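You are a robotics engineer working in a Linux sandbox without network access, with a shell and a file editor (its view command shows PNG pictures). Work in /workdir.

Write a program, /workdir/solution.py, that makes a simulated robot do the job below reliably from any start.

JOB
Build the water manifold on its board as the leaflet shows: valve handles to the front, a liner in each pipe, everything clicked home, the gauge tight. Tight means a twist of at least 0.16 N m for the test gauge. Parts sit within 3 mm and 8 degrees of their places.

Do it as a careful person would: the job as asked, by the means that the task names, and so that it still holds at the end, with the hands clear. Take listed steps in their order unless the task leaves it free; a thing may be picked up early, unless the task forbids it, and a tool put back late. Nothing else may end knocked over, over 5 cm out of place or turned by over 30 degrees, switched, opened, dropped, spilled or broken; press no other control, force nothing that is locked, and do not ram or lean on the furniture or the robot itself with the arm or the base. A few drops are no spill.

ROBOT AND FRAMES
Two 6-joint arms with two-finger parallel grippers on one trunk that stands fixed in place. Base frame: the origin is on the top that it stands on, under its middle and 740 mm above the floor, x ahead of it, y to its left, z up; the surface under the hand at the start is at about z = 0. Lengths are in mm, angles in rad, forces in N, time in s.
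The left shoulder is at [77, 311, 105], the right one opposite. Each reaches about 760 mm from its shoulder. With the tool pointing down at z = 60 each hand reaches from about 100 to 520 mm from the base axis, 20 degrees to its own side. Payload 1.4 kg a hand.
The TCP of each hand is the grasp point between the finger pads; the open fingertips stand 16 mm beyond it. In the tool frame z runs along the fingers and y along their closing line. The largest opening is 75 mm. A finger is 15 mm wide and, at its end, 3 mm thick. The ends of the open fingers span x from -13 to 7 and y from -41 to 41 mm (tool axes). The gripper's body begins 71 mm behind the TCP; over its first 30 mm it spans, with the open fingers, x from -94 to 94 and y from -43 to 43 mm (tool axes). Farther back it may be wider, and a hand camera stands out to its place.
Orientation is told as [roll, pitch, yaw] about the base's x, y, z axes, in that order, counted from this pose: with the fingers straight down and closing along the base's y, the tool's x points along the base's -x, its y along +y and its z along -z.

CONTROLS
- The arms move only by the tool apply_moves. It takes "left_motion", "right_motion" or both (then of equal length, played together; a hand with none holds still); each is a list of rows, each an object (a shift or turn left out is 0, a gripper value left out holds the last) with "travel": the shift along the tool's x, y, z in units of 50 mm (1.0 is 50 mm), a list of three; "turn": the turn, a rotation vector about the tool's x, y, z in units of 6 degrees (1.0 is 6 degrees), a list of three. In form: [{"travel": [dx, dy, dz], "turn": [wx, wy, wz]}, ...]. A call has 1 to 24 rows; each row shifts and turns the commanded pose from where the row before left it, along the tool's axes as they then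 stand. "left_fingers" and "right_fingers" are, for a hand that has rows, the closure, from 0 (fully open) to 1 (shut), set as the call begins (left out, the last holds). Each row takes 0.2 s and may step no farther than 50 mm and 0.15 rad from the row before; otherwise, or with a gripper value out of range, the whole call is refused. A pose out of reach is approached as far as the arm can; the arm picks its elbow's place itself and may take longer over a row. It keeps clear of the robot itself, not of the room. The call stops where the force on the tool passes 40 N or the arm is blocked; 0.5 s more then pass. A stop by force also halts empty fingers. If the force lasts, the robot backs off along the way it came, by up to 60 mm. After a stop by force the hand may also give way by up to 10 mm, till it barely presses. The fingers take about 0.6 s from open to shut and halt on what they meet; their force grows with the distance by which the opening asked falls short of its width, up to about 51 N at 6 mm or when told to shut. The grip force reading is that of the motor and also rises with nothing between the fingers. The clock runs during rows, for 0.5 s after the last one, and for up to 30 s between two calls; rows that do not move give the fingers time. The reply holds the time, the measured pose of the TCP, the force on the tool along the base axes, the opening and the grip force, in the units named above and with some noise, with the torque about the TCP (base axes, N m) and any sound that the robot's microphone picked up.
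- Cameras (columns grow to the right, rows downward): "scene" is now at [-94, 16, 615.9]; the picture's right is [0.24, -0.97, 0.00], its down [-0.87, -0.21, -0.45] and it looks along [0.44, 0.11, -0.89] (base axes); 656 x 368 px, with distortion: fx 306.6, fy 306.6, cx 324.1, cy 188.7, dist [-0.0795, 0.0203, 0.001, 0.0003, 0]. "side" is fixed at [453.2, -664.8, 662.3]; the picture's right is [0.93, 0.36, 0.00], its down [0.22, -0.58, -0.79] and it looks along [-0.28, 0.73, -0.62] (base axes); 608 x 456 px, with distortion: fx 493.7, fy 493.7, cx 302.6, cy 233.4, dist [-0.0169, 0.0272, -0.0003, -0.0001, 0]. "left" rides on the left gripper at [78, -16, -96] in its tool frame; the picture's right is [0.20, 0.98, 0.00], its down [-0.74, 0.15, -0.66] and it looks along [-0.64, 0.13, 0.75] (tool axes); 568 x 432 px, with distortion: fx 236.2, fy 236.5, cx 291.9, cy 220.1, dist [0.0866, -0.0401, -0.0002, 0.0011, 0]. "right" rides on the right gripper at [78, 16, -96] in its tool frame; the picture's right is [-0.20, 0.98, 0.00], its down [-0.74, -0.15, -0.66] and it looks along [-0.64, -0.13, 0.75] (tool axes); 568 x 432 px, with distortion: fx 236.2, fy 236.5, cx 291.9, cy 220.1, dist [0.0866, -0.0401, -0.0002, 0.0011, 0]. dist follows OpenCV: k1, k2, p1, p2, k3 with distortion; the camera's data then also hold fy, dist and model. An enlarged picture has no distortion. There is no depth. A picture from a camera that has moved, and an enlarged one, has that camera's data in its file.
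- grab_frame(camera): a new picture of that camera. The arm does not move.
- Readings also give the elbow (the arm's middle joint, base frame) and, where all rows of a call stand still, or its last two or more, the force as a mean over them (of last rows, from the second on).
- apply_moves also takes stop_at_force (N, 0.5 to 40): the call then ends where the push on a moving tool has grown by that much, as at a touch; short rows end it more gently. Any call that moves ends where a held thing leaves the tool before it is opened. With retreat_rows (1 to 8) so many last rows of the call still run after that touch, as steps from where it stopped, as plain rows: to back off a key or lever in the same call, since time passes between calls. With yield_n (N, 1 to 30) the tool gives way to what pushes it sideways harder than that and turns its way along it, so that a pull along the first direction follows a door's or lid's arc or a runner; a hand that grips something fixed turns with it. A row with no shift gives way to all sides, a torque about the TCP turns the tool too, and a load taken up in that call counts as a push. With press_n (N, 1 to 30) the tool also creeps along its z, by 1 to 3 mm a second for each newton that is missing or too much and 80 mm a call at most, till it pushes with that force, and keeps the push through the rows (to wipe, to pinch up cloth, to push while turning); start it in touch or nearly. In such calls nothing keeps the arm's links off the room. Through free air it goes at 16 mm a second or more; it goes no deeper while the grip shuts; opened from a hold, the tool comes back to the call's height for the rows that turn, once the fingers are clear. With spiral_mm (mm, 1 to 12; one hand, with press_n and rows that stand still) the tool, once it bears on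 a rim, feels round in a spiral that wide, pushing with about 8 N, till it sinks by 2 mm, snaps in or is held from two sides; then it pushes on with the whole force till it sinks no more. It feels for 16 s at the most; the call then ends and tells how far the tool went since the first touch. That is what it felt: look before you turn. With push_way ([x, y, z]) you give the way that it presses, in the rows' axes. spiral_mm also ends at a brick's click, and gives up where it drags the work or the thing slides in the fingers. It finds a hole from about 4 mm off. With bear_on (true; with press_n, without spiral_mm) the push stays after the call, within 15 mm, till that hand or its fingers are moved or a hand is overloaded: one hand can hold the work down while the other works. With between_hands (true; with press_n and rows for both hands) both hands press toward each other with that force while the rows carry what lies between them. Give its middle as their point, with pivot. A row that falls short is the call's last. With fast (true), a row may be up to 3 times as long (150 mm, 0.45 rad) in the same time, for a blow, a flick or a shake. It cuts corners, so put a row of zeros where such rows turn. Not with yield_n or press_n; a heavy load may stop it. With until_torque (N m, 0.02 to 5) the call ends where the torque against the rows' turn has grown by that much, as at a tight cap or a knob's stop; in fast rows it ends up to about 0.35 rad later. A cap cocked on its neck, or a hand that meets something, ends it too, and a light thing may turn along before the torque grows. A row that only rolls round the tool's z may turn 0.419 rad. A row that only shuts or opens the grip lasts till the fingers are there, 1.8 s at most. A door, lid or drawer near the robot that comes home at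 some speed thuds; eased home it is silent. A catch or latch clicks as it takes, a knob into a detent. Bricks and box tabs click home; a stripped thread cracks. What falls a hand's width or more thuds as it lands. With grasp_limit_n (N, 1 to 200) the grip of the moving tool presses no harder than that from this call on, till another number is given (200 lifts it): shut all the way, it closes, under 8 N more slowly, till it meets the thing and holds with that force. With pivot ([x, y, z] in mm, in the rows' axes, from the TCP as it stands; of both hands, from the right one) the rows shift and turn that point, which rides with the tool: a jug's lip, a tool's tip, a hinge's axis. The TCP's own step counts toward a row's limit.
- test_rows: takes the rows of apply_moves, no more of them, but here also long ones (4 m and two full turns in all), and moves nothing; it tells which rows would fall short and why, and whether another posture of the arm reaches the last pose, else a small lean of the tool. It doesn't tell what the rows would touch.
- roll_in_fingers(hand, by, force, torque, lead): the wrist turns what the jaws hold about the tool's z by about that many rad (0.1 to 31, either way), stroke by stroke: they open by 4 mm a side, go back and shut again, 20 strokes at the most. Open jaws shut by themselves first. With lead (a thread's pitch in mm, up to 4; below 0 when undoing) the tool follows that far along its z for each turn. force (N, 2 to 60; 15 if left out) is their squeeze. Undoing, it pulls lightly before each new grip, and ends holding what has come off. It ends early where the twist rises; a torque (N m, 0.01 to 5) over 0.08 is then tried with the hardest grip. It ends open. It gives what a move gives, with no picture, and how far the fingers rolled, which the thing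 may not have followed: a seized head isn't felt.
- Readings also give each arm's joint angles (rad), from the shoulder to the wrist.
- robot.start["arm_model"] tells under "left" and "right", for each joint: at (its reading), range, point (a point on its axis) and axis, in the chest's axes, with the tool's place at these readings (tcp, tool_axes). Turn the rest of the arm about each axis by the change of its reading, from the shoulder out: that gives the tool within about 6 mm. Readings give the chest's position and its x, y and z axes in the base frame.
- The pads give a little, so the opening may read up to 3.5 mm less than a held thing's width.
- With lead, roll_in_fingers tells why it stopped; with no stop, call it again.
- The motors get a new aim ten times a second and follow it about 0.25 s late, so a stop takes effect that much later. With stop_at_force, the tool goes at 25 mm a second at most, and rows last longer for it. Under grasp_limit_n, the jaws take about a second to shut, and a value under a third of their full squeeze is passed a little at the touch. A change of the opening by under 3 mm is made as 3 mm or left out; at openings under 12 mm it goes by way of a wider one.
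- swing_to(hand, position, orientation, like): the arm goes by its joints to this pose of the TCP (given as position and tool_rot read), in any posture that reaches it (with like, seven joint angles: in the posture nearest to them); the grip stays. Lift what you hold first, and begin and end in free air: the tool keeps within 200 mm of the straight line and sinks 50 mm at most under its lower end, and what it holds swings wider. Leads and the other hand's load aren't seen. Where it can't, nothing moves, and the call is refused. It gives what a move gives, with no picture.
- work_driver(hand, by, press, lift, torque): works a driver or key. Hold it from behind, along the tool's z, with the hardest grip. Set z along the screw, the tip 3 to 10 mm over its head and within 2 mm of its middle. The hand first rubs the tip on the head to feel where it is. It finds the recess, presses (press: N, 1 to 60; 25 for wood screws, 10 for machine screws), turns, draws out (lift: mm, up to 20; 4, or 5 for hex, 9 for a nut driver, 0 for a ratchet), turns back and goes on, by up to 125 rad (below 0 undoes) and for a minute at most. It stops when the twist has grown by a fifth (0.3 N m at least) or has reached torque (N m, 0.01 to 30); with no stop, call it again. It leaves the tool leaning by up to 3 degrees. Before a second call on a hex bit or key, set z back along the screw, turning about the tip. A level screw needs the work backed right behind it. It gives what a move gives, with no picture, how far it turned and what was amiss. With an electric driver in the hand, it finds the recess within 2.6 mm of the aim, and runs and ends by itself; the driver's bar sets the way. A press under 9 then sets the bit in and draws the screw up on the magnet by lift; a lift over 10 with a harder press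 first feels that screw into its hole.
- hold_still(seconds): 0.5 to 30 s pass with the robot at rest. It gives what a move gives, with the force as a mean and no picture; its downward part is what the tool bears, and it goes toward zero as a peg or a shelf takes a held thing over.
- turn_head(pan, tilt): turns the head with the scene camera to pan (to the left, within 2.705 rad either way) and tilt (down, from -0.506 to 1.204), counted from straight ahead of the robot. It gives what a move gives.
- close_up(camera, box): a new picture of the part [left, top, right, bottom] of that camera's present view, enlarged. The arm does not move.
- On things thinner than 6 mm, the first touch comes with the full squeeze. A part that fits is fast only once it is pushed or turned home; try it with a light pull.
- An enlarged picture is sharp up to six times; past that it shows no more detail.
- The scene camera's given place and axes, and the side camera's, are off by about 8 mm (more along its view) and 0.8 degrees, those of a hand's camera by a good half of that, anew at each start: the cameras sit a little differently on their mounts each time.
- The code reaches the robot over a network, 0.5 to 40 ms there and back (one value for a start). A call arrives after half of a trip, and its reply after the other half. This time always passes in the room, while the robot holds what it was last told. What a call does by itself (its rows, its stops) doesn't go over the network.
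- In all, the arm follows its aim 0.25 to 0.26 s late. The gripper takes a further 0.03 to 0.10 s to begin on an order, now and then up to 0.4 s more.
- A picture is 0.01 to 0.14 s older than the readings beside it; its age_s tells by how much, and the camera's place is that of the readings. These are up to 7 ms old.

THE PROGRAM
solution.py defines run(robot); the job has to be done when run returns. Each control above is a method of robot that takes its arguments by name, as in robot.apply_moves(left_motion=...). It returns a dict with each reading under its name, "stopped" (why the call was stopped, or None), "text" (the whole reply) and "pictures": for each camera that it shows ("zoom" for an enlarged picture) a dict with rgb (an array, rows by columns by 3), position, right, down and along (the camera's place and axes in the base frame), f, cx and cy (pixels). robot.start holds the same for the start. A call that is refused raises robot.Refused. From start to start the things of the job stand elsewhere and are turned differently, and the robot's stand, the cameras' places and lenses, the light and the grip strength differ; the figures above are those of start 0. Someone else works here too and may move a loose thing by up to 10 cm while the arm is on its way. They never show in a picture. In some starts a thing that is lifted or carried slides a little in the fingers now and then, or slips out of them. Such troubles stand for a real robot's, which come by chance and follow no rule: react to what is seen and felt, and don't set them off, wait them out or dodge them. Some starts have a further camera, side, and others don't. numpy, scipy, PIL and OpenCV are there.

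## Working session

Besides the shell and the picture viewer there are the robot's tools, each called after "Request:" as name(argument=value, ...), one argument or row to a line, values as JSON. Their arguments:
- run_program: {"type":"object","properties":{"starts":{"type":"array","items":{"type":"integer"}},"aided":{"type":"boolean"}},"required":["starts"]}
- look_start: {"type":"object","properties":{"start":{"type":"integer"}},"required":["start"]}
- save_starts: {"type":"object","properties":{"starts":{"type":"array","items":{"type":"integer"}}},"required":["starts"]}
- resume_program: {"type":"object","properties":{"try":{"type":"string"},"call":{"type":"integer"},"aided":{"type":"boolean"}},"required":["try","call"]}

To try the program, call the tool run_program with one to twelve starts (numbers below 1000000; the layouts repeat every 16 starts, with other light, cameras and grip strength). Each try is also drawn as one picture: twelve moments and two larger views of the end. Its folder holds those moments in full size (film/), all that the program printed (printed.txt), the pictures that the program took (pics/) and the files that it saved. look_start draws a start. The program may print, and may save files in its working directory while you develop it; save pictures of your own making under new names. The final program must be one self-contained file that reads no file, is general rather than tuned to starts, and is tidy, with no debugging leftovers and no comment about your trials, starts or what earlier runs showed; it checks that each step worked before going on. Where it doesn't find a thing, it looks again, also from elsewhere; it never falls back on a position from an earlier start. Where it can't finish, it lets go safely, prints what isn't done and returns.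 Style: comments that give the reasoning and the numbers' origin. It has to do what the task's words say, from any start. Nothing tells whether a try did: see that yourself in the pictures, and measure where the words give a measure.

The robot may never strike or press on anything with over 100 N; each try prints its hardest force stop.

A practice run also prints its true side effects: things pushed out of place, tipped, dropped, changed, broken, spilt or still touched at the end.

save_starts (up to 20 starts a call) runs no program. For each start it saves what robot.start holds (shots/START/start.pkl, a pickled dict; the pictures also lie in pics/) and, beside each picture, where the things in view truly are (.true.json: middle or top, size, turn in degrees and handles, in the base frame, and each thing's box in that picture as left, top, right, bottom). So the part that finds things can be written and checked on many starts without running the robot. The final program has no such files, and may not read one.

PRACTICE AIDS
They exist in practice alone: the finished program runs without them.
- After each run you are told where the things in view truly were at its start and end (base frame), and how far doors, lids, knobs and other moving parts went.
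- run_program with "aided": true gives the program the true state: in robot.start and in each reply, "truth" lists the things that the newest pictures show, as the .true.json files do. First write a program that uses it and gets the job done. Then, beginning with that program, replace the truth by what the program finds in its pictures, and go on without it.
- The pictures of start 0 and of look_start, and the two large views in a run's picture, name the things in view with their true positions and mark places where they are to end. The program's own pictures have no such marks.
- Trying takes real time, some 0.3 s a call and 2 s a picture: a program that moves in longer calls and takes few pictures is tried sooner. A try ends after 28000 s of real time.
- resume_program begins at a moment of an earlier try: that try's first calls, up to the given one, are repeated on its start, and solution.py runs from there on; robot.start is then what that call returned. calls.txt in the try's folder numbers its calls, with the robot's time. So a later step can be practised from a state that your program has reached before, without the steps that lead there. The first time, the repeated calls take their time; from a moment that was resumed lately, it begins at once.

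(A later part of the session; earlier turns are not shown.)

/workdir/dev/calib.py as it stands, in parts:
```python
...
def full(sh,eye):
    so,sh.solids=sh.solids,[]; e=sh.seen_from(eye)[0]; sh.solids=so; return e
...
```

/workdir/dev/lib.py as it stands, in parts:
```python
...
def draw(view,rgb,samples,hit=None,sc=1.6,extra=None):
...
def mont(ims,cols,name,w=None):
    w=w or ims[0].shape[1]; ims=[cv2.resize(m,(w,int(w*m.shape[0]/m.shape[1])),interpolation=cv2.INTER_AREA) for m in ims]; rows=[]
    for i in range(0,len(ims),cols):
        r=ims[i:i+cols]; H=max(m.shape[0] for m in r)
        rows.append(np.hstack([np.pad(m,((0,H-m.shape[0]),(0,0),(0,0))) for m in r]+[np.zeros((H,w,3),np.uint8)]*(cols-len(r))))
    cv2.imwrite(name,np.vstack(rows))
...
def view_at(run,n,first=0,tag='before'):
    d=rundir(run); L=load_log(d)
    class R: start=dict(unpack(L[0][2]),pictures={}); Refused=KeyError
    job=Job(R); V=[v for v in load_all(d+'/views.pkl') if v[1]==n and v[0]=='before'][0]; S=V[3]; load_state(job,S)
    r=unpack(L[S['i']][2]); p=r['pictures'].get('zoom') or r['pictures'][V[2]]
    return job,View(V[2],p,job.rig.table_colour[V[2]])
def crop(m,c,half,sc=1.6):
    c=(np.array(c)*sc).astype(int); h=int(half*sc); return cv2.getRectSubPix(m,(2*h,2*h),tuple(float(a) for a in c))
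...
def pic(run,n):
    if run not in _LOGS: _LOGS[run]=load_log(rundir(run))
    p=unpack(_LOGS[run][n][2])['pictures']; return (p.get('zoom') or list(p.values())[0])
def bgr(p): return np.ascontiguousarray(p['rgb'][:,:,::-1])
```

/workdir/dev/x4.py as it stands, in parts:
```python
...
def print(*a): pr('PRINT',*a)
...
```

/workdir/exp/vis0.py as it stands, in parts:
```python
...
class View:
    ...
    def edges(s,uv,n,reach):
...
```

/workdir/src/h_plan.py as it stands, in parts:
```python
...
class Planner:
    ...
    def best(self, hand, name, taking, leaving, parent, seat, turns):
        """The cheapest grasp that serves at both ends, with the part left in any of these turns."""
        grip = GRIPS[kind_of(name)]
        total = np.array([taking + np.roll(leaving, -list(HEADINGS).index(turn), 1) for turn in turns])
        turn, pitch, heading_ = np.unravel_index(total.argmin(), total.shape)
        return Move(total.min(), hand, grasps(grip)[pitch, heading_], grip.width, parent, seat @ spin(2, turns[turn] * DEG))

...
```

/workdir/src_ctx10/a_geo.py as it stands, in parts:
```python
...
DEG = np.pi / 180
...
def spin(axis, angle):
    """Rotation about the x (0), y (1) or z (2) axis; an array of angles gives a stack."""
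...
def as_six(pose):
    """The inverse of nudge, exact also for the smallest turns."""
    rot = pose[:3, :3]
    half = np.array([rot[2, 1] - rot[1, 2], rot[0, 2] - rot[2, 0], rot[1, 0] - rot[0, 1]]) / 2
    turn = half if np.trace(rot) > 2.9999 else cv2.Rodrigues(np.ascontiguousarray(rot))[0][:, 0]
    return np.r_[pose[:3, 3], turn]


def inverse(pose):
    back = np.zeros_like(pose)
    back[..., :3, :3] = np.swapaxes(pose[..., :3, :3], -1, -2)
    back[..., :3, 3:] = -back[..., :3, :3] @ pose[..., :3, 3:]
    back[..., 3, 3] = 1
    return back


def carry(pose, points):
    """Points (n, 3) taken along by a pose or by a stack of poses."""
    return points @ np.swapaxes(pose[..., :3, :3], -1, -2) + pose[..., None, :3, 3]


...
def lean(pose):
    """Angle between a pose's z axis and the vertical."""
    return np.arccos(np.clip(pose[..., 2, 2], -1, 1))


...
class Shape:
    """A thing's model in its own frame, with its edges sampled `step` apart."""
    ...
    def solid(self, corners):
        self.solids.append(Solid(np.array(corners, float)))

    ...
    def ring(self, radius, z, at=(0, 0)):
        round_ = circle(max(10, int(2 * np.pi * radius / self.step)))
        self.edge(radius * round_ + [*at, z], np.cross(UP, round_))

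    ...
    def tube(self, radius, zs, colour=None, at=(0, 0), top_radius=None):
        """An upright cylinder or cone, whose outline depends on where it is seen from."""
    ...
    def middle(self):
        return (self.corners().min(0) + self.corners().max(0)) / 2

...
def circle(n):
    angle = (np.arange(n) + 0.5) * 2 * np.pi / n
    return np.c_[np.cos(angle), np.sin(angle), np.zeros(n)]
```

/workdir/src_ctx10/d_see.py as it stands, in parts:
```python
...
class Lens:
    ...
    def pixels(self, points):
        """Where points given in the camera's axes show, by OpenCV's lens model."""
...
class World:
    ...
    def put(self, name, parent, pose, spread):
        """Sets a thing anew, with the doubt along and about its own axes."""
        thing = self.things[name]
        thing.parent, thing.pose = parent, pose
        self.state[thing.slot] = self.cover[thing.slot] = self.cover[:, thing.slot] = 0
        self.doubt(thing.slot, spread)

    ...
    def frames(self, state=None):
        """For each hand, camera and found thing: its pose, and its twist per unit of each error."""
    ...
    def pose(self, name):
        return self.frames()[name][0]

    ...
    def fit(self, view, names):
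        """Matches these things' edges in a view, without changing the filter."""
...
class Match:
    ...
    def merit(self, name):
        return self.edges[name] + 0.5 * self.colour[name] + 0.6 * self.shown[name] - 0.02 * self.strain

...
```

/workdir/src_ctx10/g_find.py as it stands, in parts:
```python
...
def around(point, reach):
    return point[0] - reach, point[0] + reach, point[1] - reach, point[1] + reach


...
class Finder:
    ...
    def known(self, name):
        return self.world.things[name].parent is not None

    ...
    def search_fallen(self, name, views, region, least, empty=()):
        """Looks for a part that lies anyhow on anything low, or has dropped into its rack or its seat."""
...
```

View /workdir/tmp_a.png

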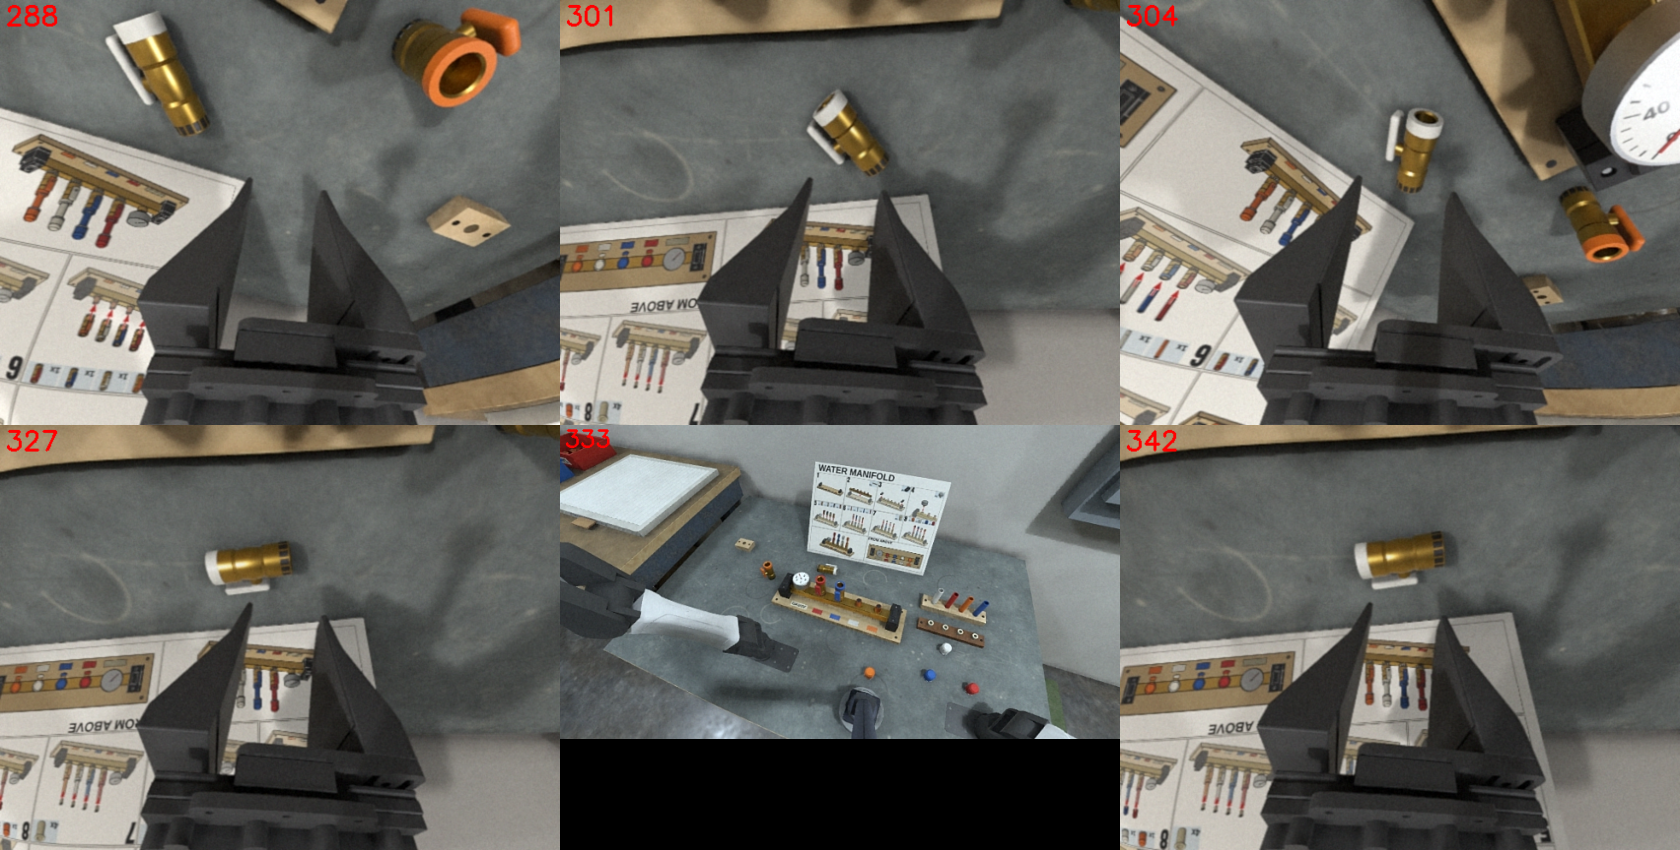

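```bash
cd /workdir && grep -v "  steer \|checkpoint" runs/039_start29/out.txt | awk '$1==288||$1==289||$1==327||$1==328' | cut -c1-130 | uniq -c | head -70; grep -n "def leaflet_shape" -A14 src/b_models.py; grep -n "def valve_shape" -A22 src/b_models.py; grep -n "^COLOURS" -A22 src/*.py | cut -d- -f3- | cut -c1-150
```

```text
      1 288  435    fit left strain 1.0 white valve 100/7/74; orange valve 100/76/87
      1 288  435    fit left strain 0.7 orange valve 100/77/87
      1 288  435    fit left strain 1.2 white valve 100/6/76
      1 288  435    fit left strain 1.3 white valve 100/3/81
      1 288  435    fit left strain 1.6 white valve 63/18/86
      1 288  435    fit left strain 1.3 white valve 52/16/86
      1 288  435    fit left strain 0.7 white valve 82/11/86
      1 288  435    fit left strain 0.8 white valve 95/13/79
      1 288  435    fit left strain 2.1 white valve 97/76/90
      1 288  435    fit left strain 2.2 white valve 97/76/90
      1 288  435    fit left strain 0.8 white valve 91/16/81
      1 288  435    fit left strain 1.7 white valve 90/36/74
      1 288  435    fit left strain 3.4 white valve 57/13/64
      1 288  435    fit left strain 1.8 white valve 76/22/80
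      1 288  435    fit left strain 0.0 
      1 289  435    fit left strain 3.0 white valve 96/52/59
      1 289  435    fit left strain 2.8 white valve 94/56/63
      1 289  435    fit left strain 2.0 white valve 96/54/59
      1 289  435    fit left strain 2.0 white valve 94/55/63
      1 289  435    fit left strain 2.0 white valve 82/33/73
      1 289  435    fit left strain 2.8 white valve 96/68/59
      1 289  435    fit left strain 2.0 white valve 96/38/84
      1 289  435    fit left strain 2.1 white valve 97/48/49
      1 289  435    fit left strain 1.2 white valve 100/27/78
      1 289  435    fit left strain 2.2 white valve 100/32/77
      1 289  435    fit left strain 2.7 white valve 97/40/72
      1 289  435    fit left strain 2.0 white valve 95/34/50
      2 289  435    fit left strain 2.5 white valve 94/55/63
      1 289  435    fit left strain 2.4 white valve 97/30/44
      1 289  435    fit left strain 0.0 
      1 327  537    fit left strain 2.9 white valve 97/25/35
      1 327  537    fit left strain 1.6 white valve 71/68/76
      1 327  537    fit left strain 1.5 white valve 65/64/69
      1 327  537    fit left strain 2.1 white valve 83/48/79
      1 327  537    fit left strain 2.3 white valve 82/41/75
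      1 327  537    fit left strain 1.5 white valve 57/45/83
      1 327  537    fit left strain 2.1 white valve 70/38/80
      1 327  537    fit left strain 2.2 white valve 78/61/91
      1 327  537    fit left strain 1.7 white valve 78/60/91
      1 327  537    fit left strain 0.5 white valve 94/57/63
      1 327  537    fit left strain 0.4 white valve 88/58/59
      1 327  537    fit left strain 2.1 white valve 69/45/70
      1 327  537    fit left strain 2.2 white valve 70/36/76
      1 327  537    fit left strain 1.7 white valve 66/54/81
      1 327  537    fit left strain 1.6 white valve 65/36/80
      1 327  537    fit left strain 1.5 white valve 66/69/46
      1 327  537    fit left strain 0.8 white valve 71/53/50
      1 327  537    fit left strain 1.1 white valve 82/50/59
      1 327  537    fit left strain 2.0 white valve 80/52/54
      1 327  537    fit left strain 0.9 white valve 65/40/61
      1 327  537    fit left strain 0.0 
      1 328  537    fit left strain 2.2 white valve 74/64/85
      1 328  537    fit left strain 1.9 white valve 74/64/82
      1 328  537    fit left strain 1.5 white valve 56/27/81
      1 328  537    fit left strain 1.3 white valve 67/31/93
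      1 328  537    fit left strain 0.9 white valve 73/23/76
      1 328  537    fit left strain 1.7 white valve 82/43/81
      1 328  537    fit left strain 1.6 white valve 70/50/66
      1 328  537    fit left strain 1.8 white valve 72/51/62
      1 328  537    fit left strain 1.8 white valve 68/51/71
      1 328  537    fit left strain 1.0 white valve 75/47/64
      1 328  537    fit left strain 1.3 white valve 59/52/77
      1 328  537    fit left strain 0.9 white valve 68/51/71
      1 328  537    fit left strain 1.5 white valve 82/28/70
      1 328  537    fit left strain 2.1 white valve 80/41/75
      1 328  537    fit left strain 0.0 
      1 328  537 plan white valve left 6.82 pitch 50 bar true@328 [384.0, 229.0, 12.0] yaw 6.0 tilt 90 z [-5.0, 29.0] est [463.3 246.3  73
170:def leaflet_shape():
171-    """An A3 sheet that leans back from its lower edge; the slices keep its solids close to it."""
172-    shape = Shape(10)
173-    slope = spin(1, 27.5 * DEG)
174-    corners = carry(slope, np.array([(0, -212, 0), (0, 212, 0), (0, 212, 300), (0, -212, 300.0)]))
175-    shape.lines(*corners, corners[0])
176-    shape.paint('white', carry(slope, np.array([(0, y, z) for y in (-207, 207) for z in range(5, 300, 29)], float)))
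177-    shape.paint('white', carry(slope, np.array([(0, y, z) for z in (4, 296) for y in range(-180, 200, 40)], float)))
178-    for z in range(0, 300, 20):
179-        shape.solid(carry(slope, np.array([(x, y, z + h) for x in (0, 4) for y in (-212, 212) for h in (0, 20)], float)))
180-    return shape
181-
182-
183-# ---------------------------------------------------------------------------------------------
184-# The robot's own shape, from the data sheet's outlines and from pictures
101:def valve_shape(colour):
102-    """Its handle points along -x."""
103-    shape = Shape(1.8, True)
104-    shape.tube(12.9, (0, 17))
105-    shape.tube(12.3, (17, 43))
106-    shape.tube(12.9, (43, 57.2), 'brass')
107-    shape.tube(13.3, (57.2, 66), colour)
108-    for radius, z in ((9.2, 0), (12.9, 0.3), (13.3, 57.2), (13.3, 66), (9.2, 66)):
109-        shape.ring(radius, z)
110-    shape.paint('brass', 11 * circle(8))
111-    shape.paint(colour, 11.2 * circle(10) + [0, 0, 66])
112-    # The handle is a plate with round edges.
113-    faces = HANDLE_X - 3.05, HANDLE_X + 3.05
114-    shape.box(faces, (-4.8, 4.8), (24, 60))
115-    for y in (-4.8, 4.8):
116-        shape.tube(3.05, (24, 60), at=(HANDLE_X, y))
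117-    # Its ends and its screw, as they show from above, tell how far a held valve has swivelled.
118-    for x, z in ((-19.1, 62.0), (-24.6, 22.4)):
119-        shape.lines((x, -6.5, z), (x, 6.5, z))
120-    screw = circle(10)[:, [2, 0, 1]]
121-    shape.edge(screw * [0, 2.85, 3.9] + [faces[0], 0, 31.2], np.cross([1, 0, 0], screw))
122-    for x in faces:
123-        shape.patch(colour, (x, x), (-6, 6), (34, 60), (1, 3, 4))
src/b_models.py:8:COLOURS = {
    'red': ((-14, 9), (0.4, 1.0), (0.5, 9)),
    'blue': ((200, 236), (0.3, 1.0), (0.4, 9)),
    'white': (None, (0.0, 0.2), (1.15, 9)),
    'orange': ((14, 30), (0.55, 1.0), (0.65, 9)),
    'brass': ((31, 52), (0.45, 1.0), (0.25, 3.0)),
    'copper': ((12, 29), (0.45, 1.0), (0.3, 9)),
    'wood': ((22, 60), (0.14, 0.45), (0.8, 9)),
    'brown': ((8, 28), (0.35, 0.7), (0.35, 1.5)),
    'cream': ((25, 65), (0.12, 0.45), (0.55, 9)),
    'black': (None, (0.0, 0.3), (0.0, 0.75)),
}
OUTLETS = ('red', 'blue', 'white', 'orange')    # from the gauge's end, as on the leaflet
STUB_Y = dict(zip(OUTLETS, (52.0, -4.0, -60.0, -116.0)))
PORT_Y, PORT_TOP, STUB_TOP = 112.0, 38.9, 51.0
PIN_X, PIN_Y, PIN_TOP = 22.0, 163.0, 67.5
BOARD_TOP, CRADLE_FLOOR, CRADLE_TOP = 18.4, 30.0, 56.0
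HANDLE_X = -21.7
RACK_HOLES = (63.0, 21.0, -21.0, -63.0)
GAUGE_REST, PIPE_REST, LINER_REST = 8.0, 6.0, 8.0     # heights of their feet in holder and racks


def board_shape():
```

```bash
cd /workdir && sed -n '/^class Solid/,$p' src/a_geo.py
```

```text
class Solid:
    def __init__(self, corners):
        hull = ConvexHull(corners)
        self.corners = hull.points[hull.vertices]
        self.faces = hull.points[hull.simplices]
        self.planes = np.unique(hull.equations.round(4), axis=0)
        self.centre = (self.corners.min(0) + self.corners.max(0)) / 2
        self.radius = length(self.corners - self.centre).max()

    def hides(self, eye, points, grow):
        """Which sight lines from the eye to the points pass through the solid, grown by so much."""
        rays = unit(points - eye)
        along = rays @ (self.centre - eye)
        aside = np.sum((self.centre - eye) ** 2) - along ** 2
        near = np.flatnonzero(aside < (self.radius + 2 * abs(grow)) ** 2)
        hidden = np.zeros(len(points), bool)
        if len(near):
            first = self.planes[:, :3] @ eye + self.planes[:, 3] - grow
            last = points[near] @ self.planes[:, :3].T + self.planes[:, 3] - grow
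            cut = first / (first - last + 1e-9)
            enter = np.where(first > 0, np.where(last > 0, 2, cut), 0).max(1)
            leave = np.where(last > 0, cut, 1).min(1, where=first <= 0, initial=1)
            hidden[near] = enter < leave
        return hidden

    def skin(self, spacing):
        """Points all over the surface, about so far apart."""
        points = [self.corners]
        for a, b, c in self.faces:
            n = int(length(np.array([b - a, c - a, c - b])).max() / spacing * 1.5) + 1
            i, j = np.array([(i, j) for i in range(n + 1) for j in range(n + 1 - i)]).T / n
            points.append(a + np.outer(i, b - a) + np.outer(j, c - a))
        points = np.vstack(points)
        return points[np.unique(np.floor(points / spacing), axis=0, return_index=True)[1]]


class Shape:
    """A thing's model in its own frame, with its edges sampled `step` apart."""

    def __init__(self, step, is_round=False):
        self.step, self.is_round = step, is_round
        self.solids = []
        self.edges = np.zeros((0, 7))   # point, direction, number of the edge
        self.flanks = np.zeros((0, 6))  # point on a round solid's axis, radius, slope, number
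        self.spots = np.zeros((0, 4))   # point, number of the colour
        self.count = 0
        self.skins = {}

    def solid(self, corners):
        self.solids.append(Solid(np.array(corners, float)))

    def box(self, xs, ys, zs):
        self.solid([(x, y, z) for x in xs for y in ys for z in zs])

    def edge(self, points, directions):
        rows = np.c_[points, directions, np.full(len(points), self.count)]
        self.edges = np.vstack([self.edges, rows])
        self.count += 1

    def lines(self, *corners):
        corners = np.array(corners, float)
        for a, b in zip(corners, corners[1:]):
            n = max(2, int(length(b - a) / self.step))
            self.edge(a + np.outer((np.arange(n) + 1) / (n + 1), b - a), [unit(b - a)] * n)

    def ring(self, radius, z, at=(0, 0)):
        round_ = circle(max(10, int(2 * np.pi * radius / self.step)))
        self.edge(radius * round_ + [*at, z], np.cross(UP, round_))

    def frame(self, xs, ys, z):
        self.lines(*[(xs[i], ys[j], z) for i, j in ((0, 0), (1, 0), (1, 1), (0, 1), (0, 0))])

    def paint(self, colour, points):
        rows = np.c_[points, np.full(len(points), list(COLOURS).index(colour))]
        self.spots = np.vstack([self.spots, rows])

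    def patch(self, colour, xs, ys, zs, counts):
        """Spots spread over a rectangle: so many along each axis."""
        axes = [lo + (hi - lo) * (np.arange(n) + 0.5) / n for (lo, hi), n in zip((xs, ys, zs), counts)]
        self.paint(colour, np.stack(np.meshgrid(*axes), -1).reshape(-1, 3))

    def block(self, xs, ys, zs, foot=True):
        """A box with its edges, those round its foot unless they are known not to show."""
        self.box(xs, ys, zs)
        for z in zs[0 if foot else 1:]:
            self.frame(xs, ys, z)
        for x in xs:
            for y in ys:
                self.lines((x, y, zs[0]), (x, y, zs[1]))

    def tube(self, radius, zs, colour=None, at=(0, 0), top_radius=None):
        """An upright cylinder or cone, whose outline depends on where it is seen from."""
        slope = ((top_radius or radius) - radius) / (zs[1] - zs[0])
        self.solid(np.vstack([(radius + slope * (z - zs[0])) * circle(12) + [*at, z] for z in zs]))
        n = max(2, int((zs[1] - zs[0]) / self.step))
        z = np.linspace(*zs, n + 2)[1:-1]
        rows = [(*at, h, radius + slope * (h - zs[0]), slope, self.count) for h in z]
        self.flanks = np.vstack([self.flanks, rows])
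        self.count += 2
        if colour:
            for h in np.linspace(*zs, int((zs[1] - zs[0]) / 12) + 3)[1:-1]:
                self.paint(colour, (radius + slope * (h - zs[0])) * circle(8) + [*at, h])

    def hides(self, eye, points, grow):
        hidden = np.zeros(len(points), bool)
        for solid in self.solids:
            hidden |= solid.hides(eye, points, grow)
        return hidden

    def seen_from(self, eye):
        """The edge samples and the spots that the shape itself does not hide from the eye."""
        axis, (radius, slope, number) = self.flanks[:, :3], self.flanks[:, 3:].T
        sight = eye - axis
        cosine = (radius + slope * sight[:, 2]) / np.maximum(length(sight[:, :2]), 1e-6)
        edges = [self.edges]
        for side in (0, 1):
            angle = np.arctan2(sight[:, 1], sight[:, 0]) + (2 * side - 1) * np.arccos(np.clip(cosine, -1, 1))
            out = np.c_[np.cos(angle), np.sin(angle), 0 * angle]
            rows = np.c_[axis + radius[:, None] * out, unit(slope[:, None] * out + UP), number + side]
            edges.append(rows[abs(cosine) < 1])
        edges = np.vstack(edges)
        # The solids are shrunk a little, so that they do not hide what lies on their own faces.
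        hidden = self.hides(eye, np.vstack([edges[:, :3], self.spots[:, :3]]), -0.15)
        return edges[~hidden[:len(edges)]], self.spots[~hidden[len(edges):]]

    def corners(self):
        return np.vstack([solid.corners for solid in self.solids])

    def middle(self):
        return (self.corners().min(0) + self.corners().max(0)) / 2

    def grounded(self, turns):
        """The poses with these turns in which the shape touches the table, its middle over the origin."""
        poses = turns.copy()
        poses[..., :3, 3] = 0
        poses[..., :2, 3] = -carry(poses, self.middle()[None])[..., 0, :2]
        poses[..., 2, 3] = -carry(poses, self.corners())[..., 2].min(-1)
        return poses

    def skin(self, spacing):
        if spacing not in self.skins:
            self.skins[spacing] = np.vstack([solid.skin(spacing) for solid in self.solids])
        return self.skins[spacing]


def circle(n):
    angle = (np.arange(n) + 0.5) * 2 * np.pi / n
    return np.c_[np.cos(angle), np.sin(angle), np.zeros(n)]
```

```bash
cd /workdir && cat > dev/t41.py <<'E'
from lib import *
R='039_start29'; ims=[]
for n,place in ((288,(371,342)),(327,(379,248))):
    job,view=view_at(R,n); w=job.world; F=job.finder; name='white valve'
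    print('leaflet',as_six(w.pose('leaflet')).round(2), 'cam',w.pose('left camera')[:3,3])
    orig=F.candidates
    def cand(*a):
        r=orig(*a)
        m=bgr(pic(R,n)).copy()
        for i,(v,p) in enumerate(r):
            mid=carry(p,w.things[name].shape.middle()[None])[0]
            px=view.pixels(carry(inverse(w.pose('left camera')),mid[None]))[0]
            print(i,mid.round(0),round(lean(p)/DEG),px.round(0))
            cv2.putText(m,str(i),tuple(int(a) for a in px),0,0.6,(0,0,255),2)
        ims.append(m)
        return r
    F.candidates=cand
    F.stands={name:[]}; t=time.time()
    print(F.search_fallen(name,[view],around(place,130),1.2),time.time()-t)
    if F.known(name): print(carry(w.pose(name),w.things[name].shape.middle()[None])[0])
ims+= [cv2.imread(f'/workdir/runs/{R}/fit_{n}.jpg') for n in (288,)]
ims+=[bgr(pic(R,289))]
mont(ims,2,'/workdir/tmp_a.png',700)
E
cd dev && OMP_NUM_THREADS=1 python3 t41.py
```

```text
leaflet [464.81 119.56   0.01  -0.     0.     0.05] cam [294.994 309.193 189.919]
0 [346. 383.  35.] 25 [364. 136.]
1 [382. 245.  13.] 90 [154.  83.]
2 [382. 323.  33.] 25 [263. 145.]
3 [385. 347.  31.] 50 [292. 160.]
4 [355. 263.  26.] 50 [180.  58.]
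5 [358. 320.  38.] 25 [270. 115.]
6 [379. 254.  13.] 90 [169.  85.]
7 [400. 344.  13.] 90 [282. 161.]
8 [436. 374.  35.] 50 [296. 217.]
9 [457. 353.  13.] 90 [269. 209.]
True 10.815233707427979
[381.447 248.605  12.99 ]
leaflet [464.04 116.89   0.01  -0.     0.     0.05] cam [299.653 254.433 200.881]
0 [474. 241.  71.] 25 [287. 272.]
1 [396. 256.  26.] 50 [300. 169.]
2 [387. 220.  13.] 90 [257. 153.]
3 [420. 118.  31.] 50 [144. 202.]
4 [477. 208.  73.] 25 [251. 278.]
5 [381. 223.  23.] 70 [258. 152.]
6 [441. 241.  19.] 90 [286. 208.]
7 [450. 136.  26.] 50 [179. 223.]
8 [456. 241.  19.] 90 [287. 219.]
9 [483. 232.  82.] 70 [278. 289.]
True 7.501610040664673
[379.672 219.956  11.03 ]
```

View /workdir/tmp_a.png

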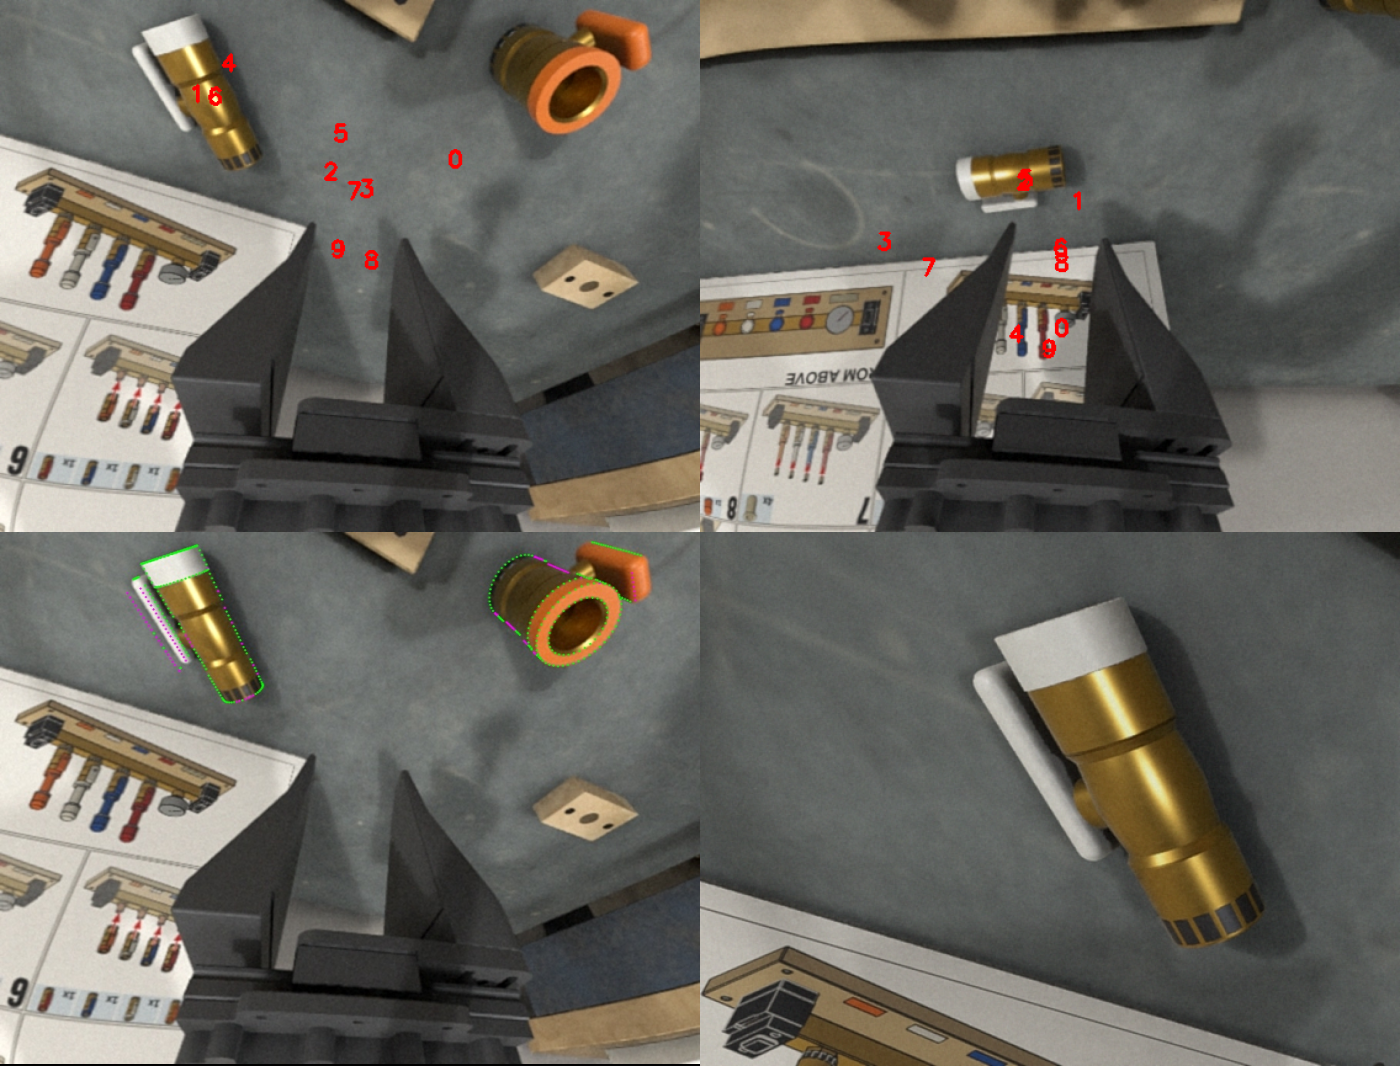

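```bash
cd /workdir && for d in runs/0[1-3]*; do [ -f $d/out.txt ] || continue; n=$(grep -c "picked" $d/out.txt); s=$(grep "slipped out" $d/out.txt | sed 's/PRINT Trying again: the //; s/ slipped out.*//' | awk '{$2="";print}' | tr '\n' ';'); t=$(grep -c "tilt \(9[0-9]\|8[0-9]\|1[0-9][0-9]\|[2-7][0-9]\) " $d/out.txt); echo "$(basename $d) picks $n fallen-lines $t $s"; done | grep -v "picks 0 fallen-lines 0" | awk '{printf "%s | ", $0} END{print ""}' | fold -w 220; cat dev/t21.py | head -40; du -sh runs
```

```text
016_start0 picks 4 fallen-lines 0  | 017_start0 picks 6 fallen-lines 0  | 018_start0 picks 2 fallen-lines 0  | 019_start0 picks 4 fallen-lines 1  | 020_start0 picks 10 fallen-lines 0  | 021_start0 picks 2 fallen-lines 0 
 | 022_start0 picks 4 fallen-lines 0  | 027_start0 picks 2 fallen-lines 0  | 028_start0 picks 4 fallen-lines 0  | 030_start0 picks 10 fallen-lines 0  | 031_start1 picks 6 fallen-lines 19 116  gauge; | 031_start14 picks 2
4 fallen-lines 0  | 032_start4 picks 0 fallen-lines 1  | 034_start1 picks 44 fallen-lines 1  | 034_start14 picks 32 fallen-lines 0  | 034_start2 picks 38 fallen-lines 0  | 034_start9 picks 32 fallen-lines 0  | 039_start2
5 picks 44 fallen-lines 0  | 039_start28 picks 42 fallen-lines 0  | 039_start29 picks 16 fallen-lines 34 283  white valve; | 039_start31 picks 46 fallen-lines 0 384  orange valve; | 
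exec(open('/workdir/dev/lib.py').read())
TRUE={'bar':'brass manifold bar','clamp':'saddle clamp','gauge':'test gauge','liner':'pipe liner'}
def key(n): k=kind_of(n); c=n.split()[0]; return TRUE.get(k) or {'valve':c+' ball valve','pipe':c+' pipe length'}.get(k)
run,n=sys.argv[1],int(sys.argv[2]); job,S,L=job_at(run,n); w,F=job.world,job.finder
S0=pickle.load(open(rundir(run)+'/surveyed.pkl','rb'))
for nm,(p,T) in S0['things'].items():
    if p in RACKS: F.stands[nm].append((p,T))
tiles=[View('scene',unpack(L[i][2])['pictures']['zoom'],job.rig.table_colour['scene']) for i in range(n-5,n+1)]
whole=View('scene',unpack(L[n-6][2])['pictures']['scene'],job.rig.table_colour['scene'])
i0=[k for k,l in enumerate(L) if l[0]=='close_up'][0]
def K(p): return np.array([[p['f'],0,p['cx']],[0,p.get('fy',p['f']),p['cy']],[0,0,1]])@np.array([p['right'],p['down'],p['along']])
for k in range(6):
    a,b=(unpack(L[i][2])['pictures']['zoom'] for i in (i0+k,n-5+k))
    e=View('scene',a,job.rig.table_colour['scene']).rgb
    tiles[k]=tiles[k].changed_since(cv2.warpPerspective(e,K(b)@np.linalg.inv(K(a)),tuple(int(v) for v in tiles[k].size),borderMode=cv2.BORDER_REPLICATE))
tr=[x for i in range(n-6,n+1) for x in L[i][2].get('truth') or []]
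last={}
acc=w.accept
def a(m): acc(m); last['m']=m
w.accept=a
fit=w.fit
def f(v,names): m=fit(v,names); m.view=v; return m
w.fit=f
ims=[]
for name,_,_ in steps():
    if F.known(name) and not (len(sys.argv)>3 and name in sys.argv[3:]): continue
    if len(sys.argv)>3 and name not in sys.argv[3:]: continue
    t=time.time(); ok=F.search_fallen(name,[whole] if name=='bar' else tiles,F.table_area(),1.2); o=''
    if ok:
        m=last['m']; T=w.pose(name); mid=carry(T,w.things[name].shape.middle()[None])[0]
        o='%s %s tilt %.0f merit %.2f (%d/%d/%d)'%(w.things[name].parent,mid.round(),lean(T)/DEG,m.merit(name),100*m.shown[name],100*m.edges[name],100*m.colour[name])
        ts=[x for x in tr if x['name']==key(name)]
        if ts: x=min(ts,key=lambda x:length(mid-x['centre'])); o+=' err %s true tilt %s'%((mid-x['centre']).round(),x['tilt'])
        im=crop(draw(m.view,m.view.raw,m.samples,m.hit,2.5),m.samples.pixels.mean(0),55,2.5); cv2.putText(im,name,(3,14),0,.5,(0,255,255),1); ims.append(im)
    print(name,'%.0fs'%(time.time()-t),o,flush=True)
mont(ims,7,f'/workdir/view/f_{run}.png',250)
2.5G	runs
```

```bash
cd /workdir && cat > dev/t42.py <<'E'
from lib import *
R='039_start29'; ims=[]
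name='white valve'
for n in (289,302,343,410):
    job,view=view_at(R,n); w=job.world; F=job.finder
    if not F.known(name): print('unknown'); continue
    was=w.pose(name); best=None
    for roll in (-14,0,14):
        w.put(name,'table',was@spin(2,roll*DEG),(3,3,3,.1,.1,.1)); m=w.fit(view,[name])
        print(n,roll,'%d/%d/%d'%(100*m.shown[name],100*m.edges[name],100*m.colour[name]),'%.2f'%m.merit(name))
        if best is None or m.merit(name)>best.merit(name): best=m; T=w.frames(m.state)[name][0]
    print(T[2,:3].round(2),carry(T,w.things[name].shape.middle()[None])[0])
    im=draw(view,view.raw,best.samples,best.hit,2.0,best.samples.spots); ims.append(crop(im,best.samples.pixels.mean(0),190,2.0))
mont(ims,2,'/workdir/tmp_a.png',700)
E
cd dev && OMP_NUM_THREADS=1 python3 t42.py
```

```text
289 -14 97/70/69 1.62
289 0 96/70/88 1.71
289 14 94/70/74 1.64
[-0.39 -0.92 -0.  ] [381.788 249.288  13.213]
302 -14 100/73/87 1.72
302 0 100/71/76 1.68
302 14 94/53/84 1.48
[-0.31 -0.95  0.01] [377.358 245.934  16.941]
343 -14 95/69/95 1.68
343 0 94/52/93 1.55
343 14 99/55/89 1.55
[-0.42 -0.91  0.  ] [386.552 220.132  12.194]
410 -14 95/67/87 1.65
410 0 100/53/89 1.53
410 14 100/34/81 1.30
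[-0.37 -0.93 -0.01] [386.881 223.022  16.039]
```

View /workdir/tmp_a.png

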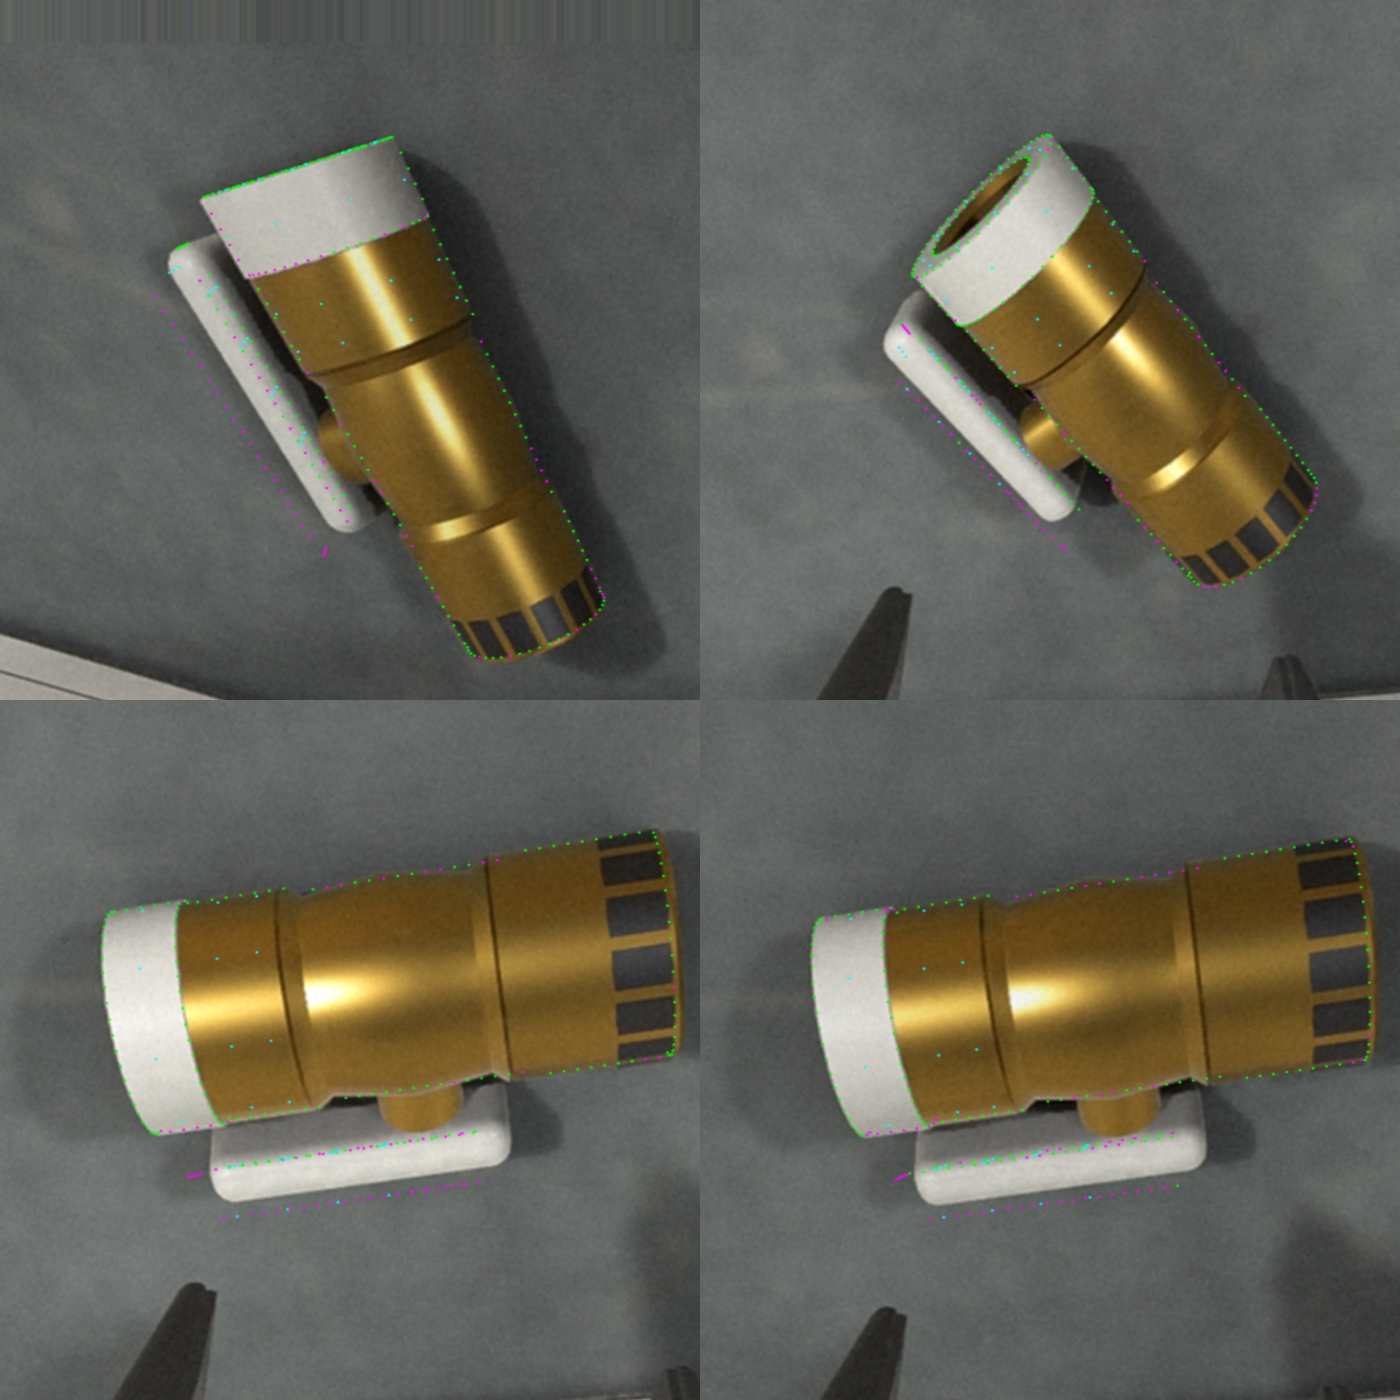

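```bash
cd /workdir && sed -n 123,128p src/b_models.py; grep "picked .* valve" runs/039_start28/out.txt | cut -c1-100; cat > dev/t43.py <<'E'
from lib import *
R='039_start29'; ims=[]
name='white valve'
def body():
    s=Shape(1.8,True); s.tube(12.9,(0,17)); s.tube(12.9,(43,57.2),'brass'); s.tube(13.3,(57.2,66),'white')
    s.solid(np.vstack([12.3*circle(12)+[0,0,z] for z in (17,43)]))
    for r,z in ((9.2,0),(12.9,.3),(13.3,57.2),(13.3,66),(9.2,66)): s.ring(r,z)
    return s
for n in (289,302,305,343,389,410):
    job,view=view_at(R,n); w=job.world; F=job.finder
    was=w.pose(name); w.things[name].shape=body()
    w.put(name,'table',was,(3,3,3,.1,.1,0)); m=w.fit(view,[name]); T=w.frames(m.state)[name][0]
    # roll so that the handle is 12.5 deg under the level
    k=min(np.arange(-60,60,.25),key=lambda a:abs((T@spin(2,a*DEG))[2,0]-np.sin(12.5*DEG))); T=T@spin(2,k*DEG)
    C=inverse(w.frames(m.state)[view.camera+' camera'][0])@T; eye=inverse(C)[:3,3]
    s=np.sign(T[2,1]); print(n,m.edges[name],k,'eye',eye.round(0),s)
    # rectify onto the plane y = 5 (upper edge of the handle)
    z,x=np.meshgrid(np.arange(-4,70,.1),np.arange(-32,16,.1))
    px=view.pixels(carry(C,np.c_[x.ravel(),np.full(x.size,s*5.0),z.ravel()])).astype(np.float32).reshape(*x.shape,2)
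    im=cv2.remap(np.ascontiguousarray(view.raw[:,:,::-1]),px,None,cv2.INTER_CUBIC)
    for xx in (-25,-20,-15): cv2.line(im,(0,int((xx+32)*10)),(740,int((xx+32)*10)),(0,0,255),1)
    for zz in (20,30,40,50,60): cv2.line(im,(int((zz+4)*10),0),(int((zz+4)*10),200),(0,0,255),1)
    cv2.putText(im,'%d eye %s'%(n,eye.round(0)),(5,470),0,.7,(0,255,255),2); ims.append(im)
mont(ims,2,'/workdir/tmp_a.png',740)
E
cd dev && OMP_NUM_THREADS=1 python3 t43.py
```

```text
        shape.patch(colour, (x, x), (-6, 6), (34, 60), (1, 3, 4))
    shape.patch(colour, (HANDLE_X, HANDLE_X), (-6, 6), (60, 60), (1, 3, 1))
    return shape


def pipe_shape(colour):
193  325 picked red valve width 25.2 hold [ 2.   0.3  0.6  0.2 -0.5 -0.2]
223  360 picked blue valve width 25.2 hold [ 0.2  0.2  1.2  0.1 -0.1  0.3]
254  396 picked white valve width 22.1 hold [  8.7  -0.1 -23.7  -0.1   3.9  -0.4]
287  433 picked orange valve width 25.2 hold [-0.9 -0.2  0.5  0.3  0.1 -0. ]
289 0.808641975308642 -29.75 eye [ 131. -155.   66.] -1.0
302 0.8764705882352941 -31.0 eye [  85. -172.   98.] -1.0
305 0.9176470588235294 -11.0 eye [  22. -169.  148.] -1.0
343 0.9391304347826087 -42.75 eye [ 110. -167.   20.] -1.0
389 0.9137931034482759 -2.5 eye [ 138. -158.   34.] -1.0
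410 0.9145299145299145 -38.5 eye [ 101. -162.   23.] -1.0
```

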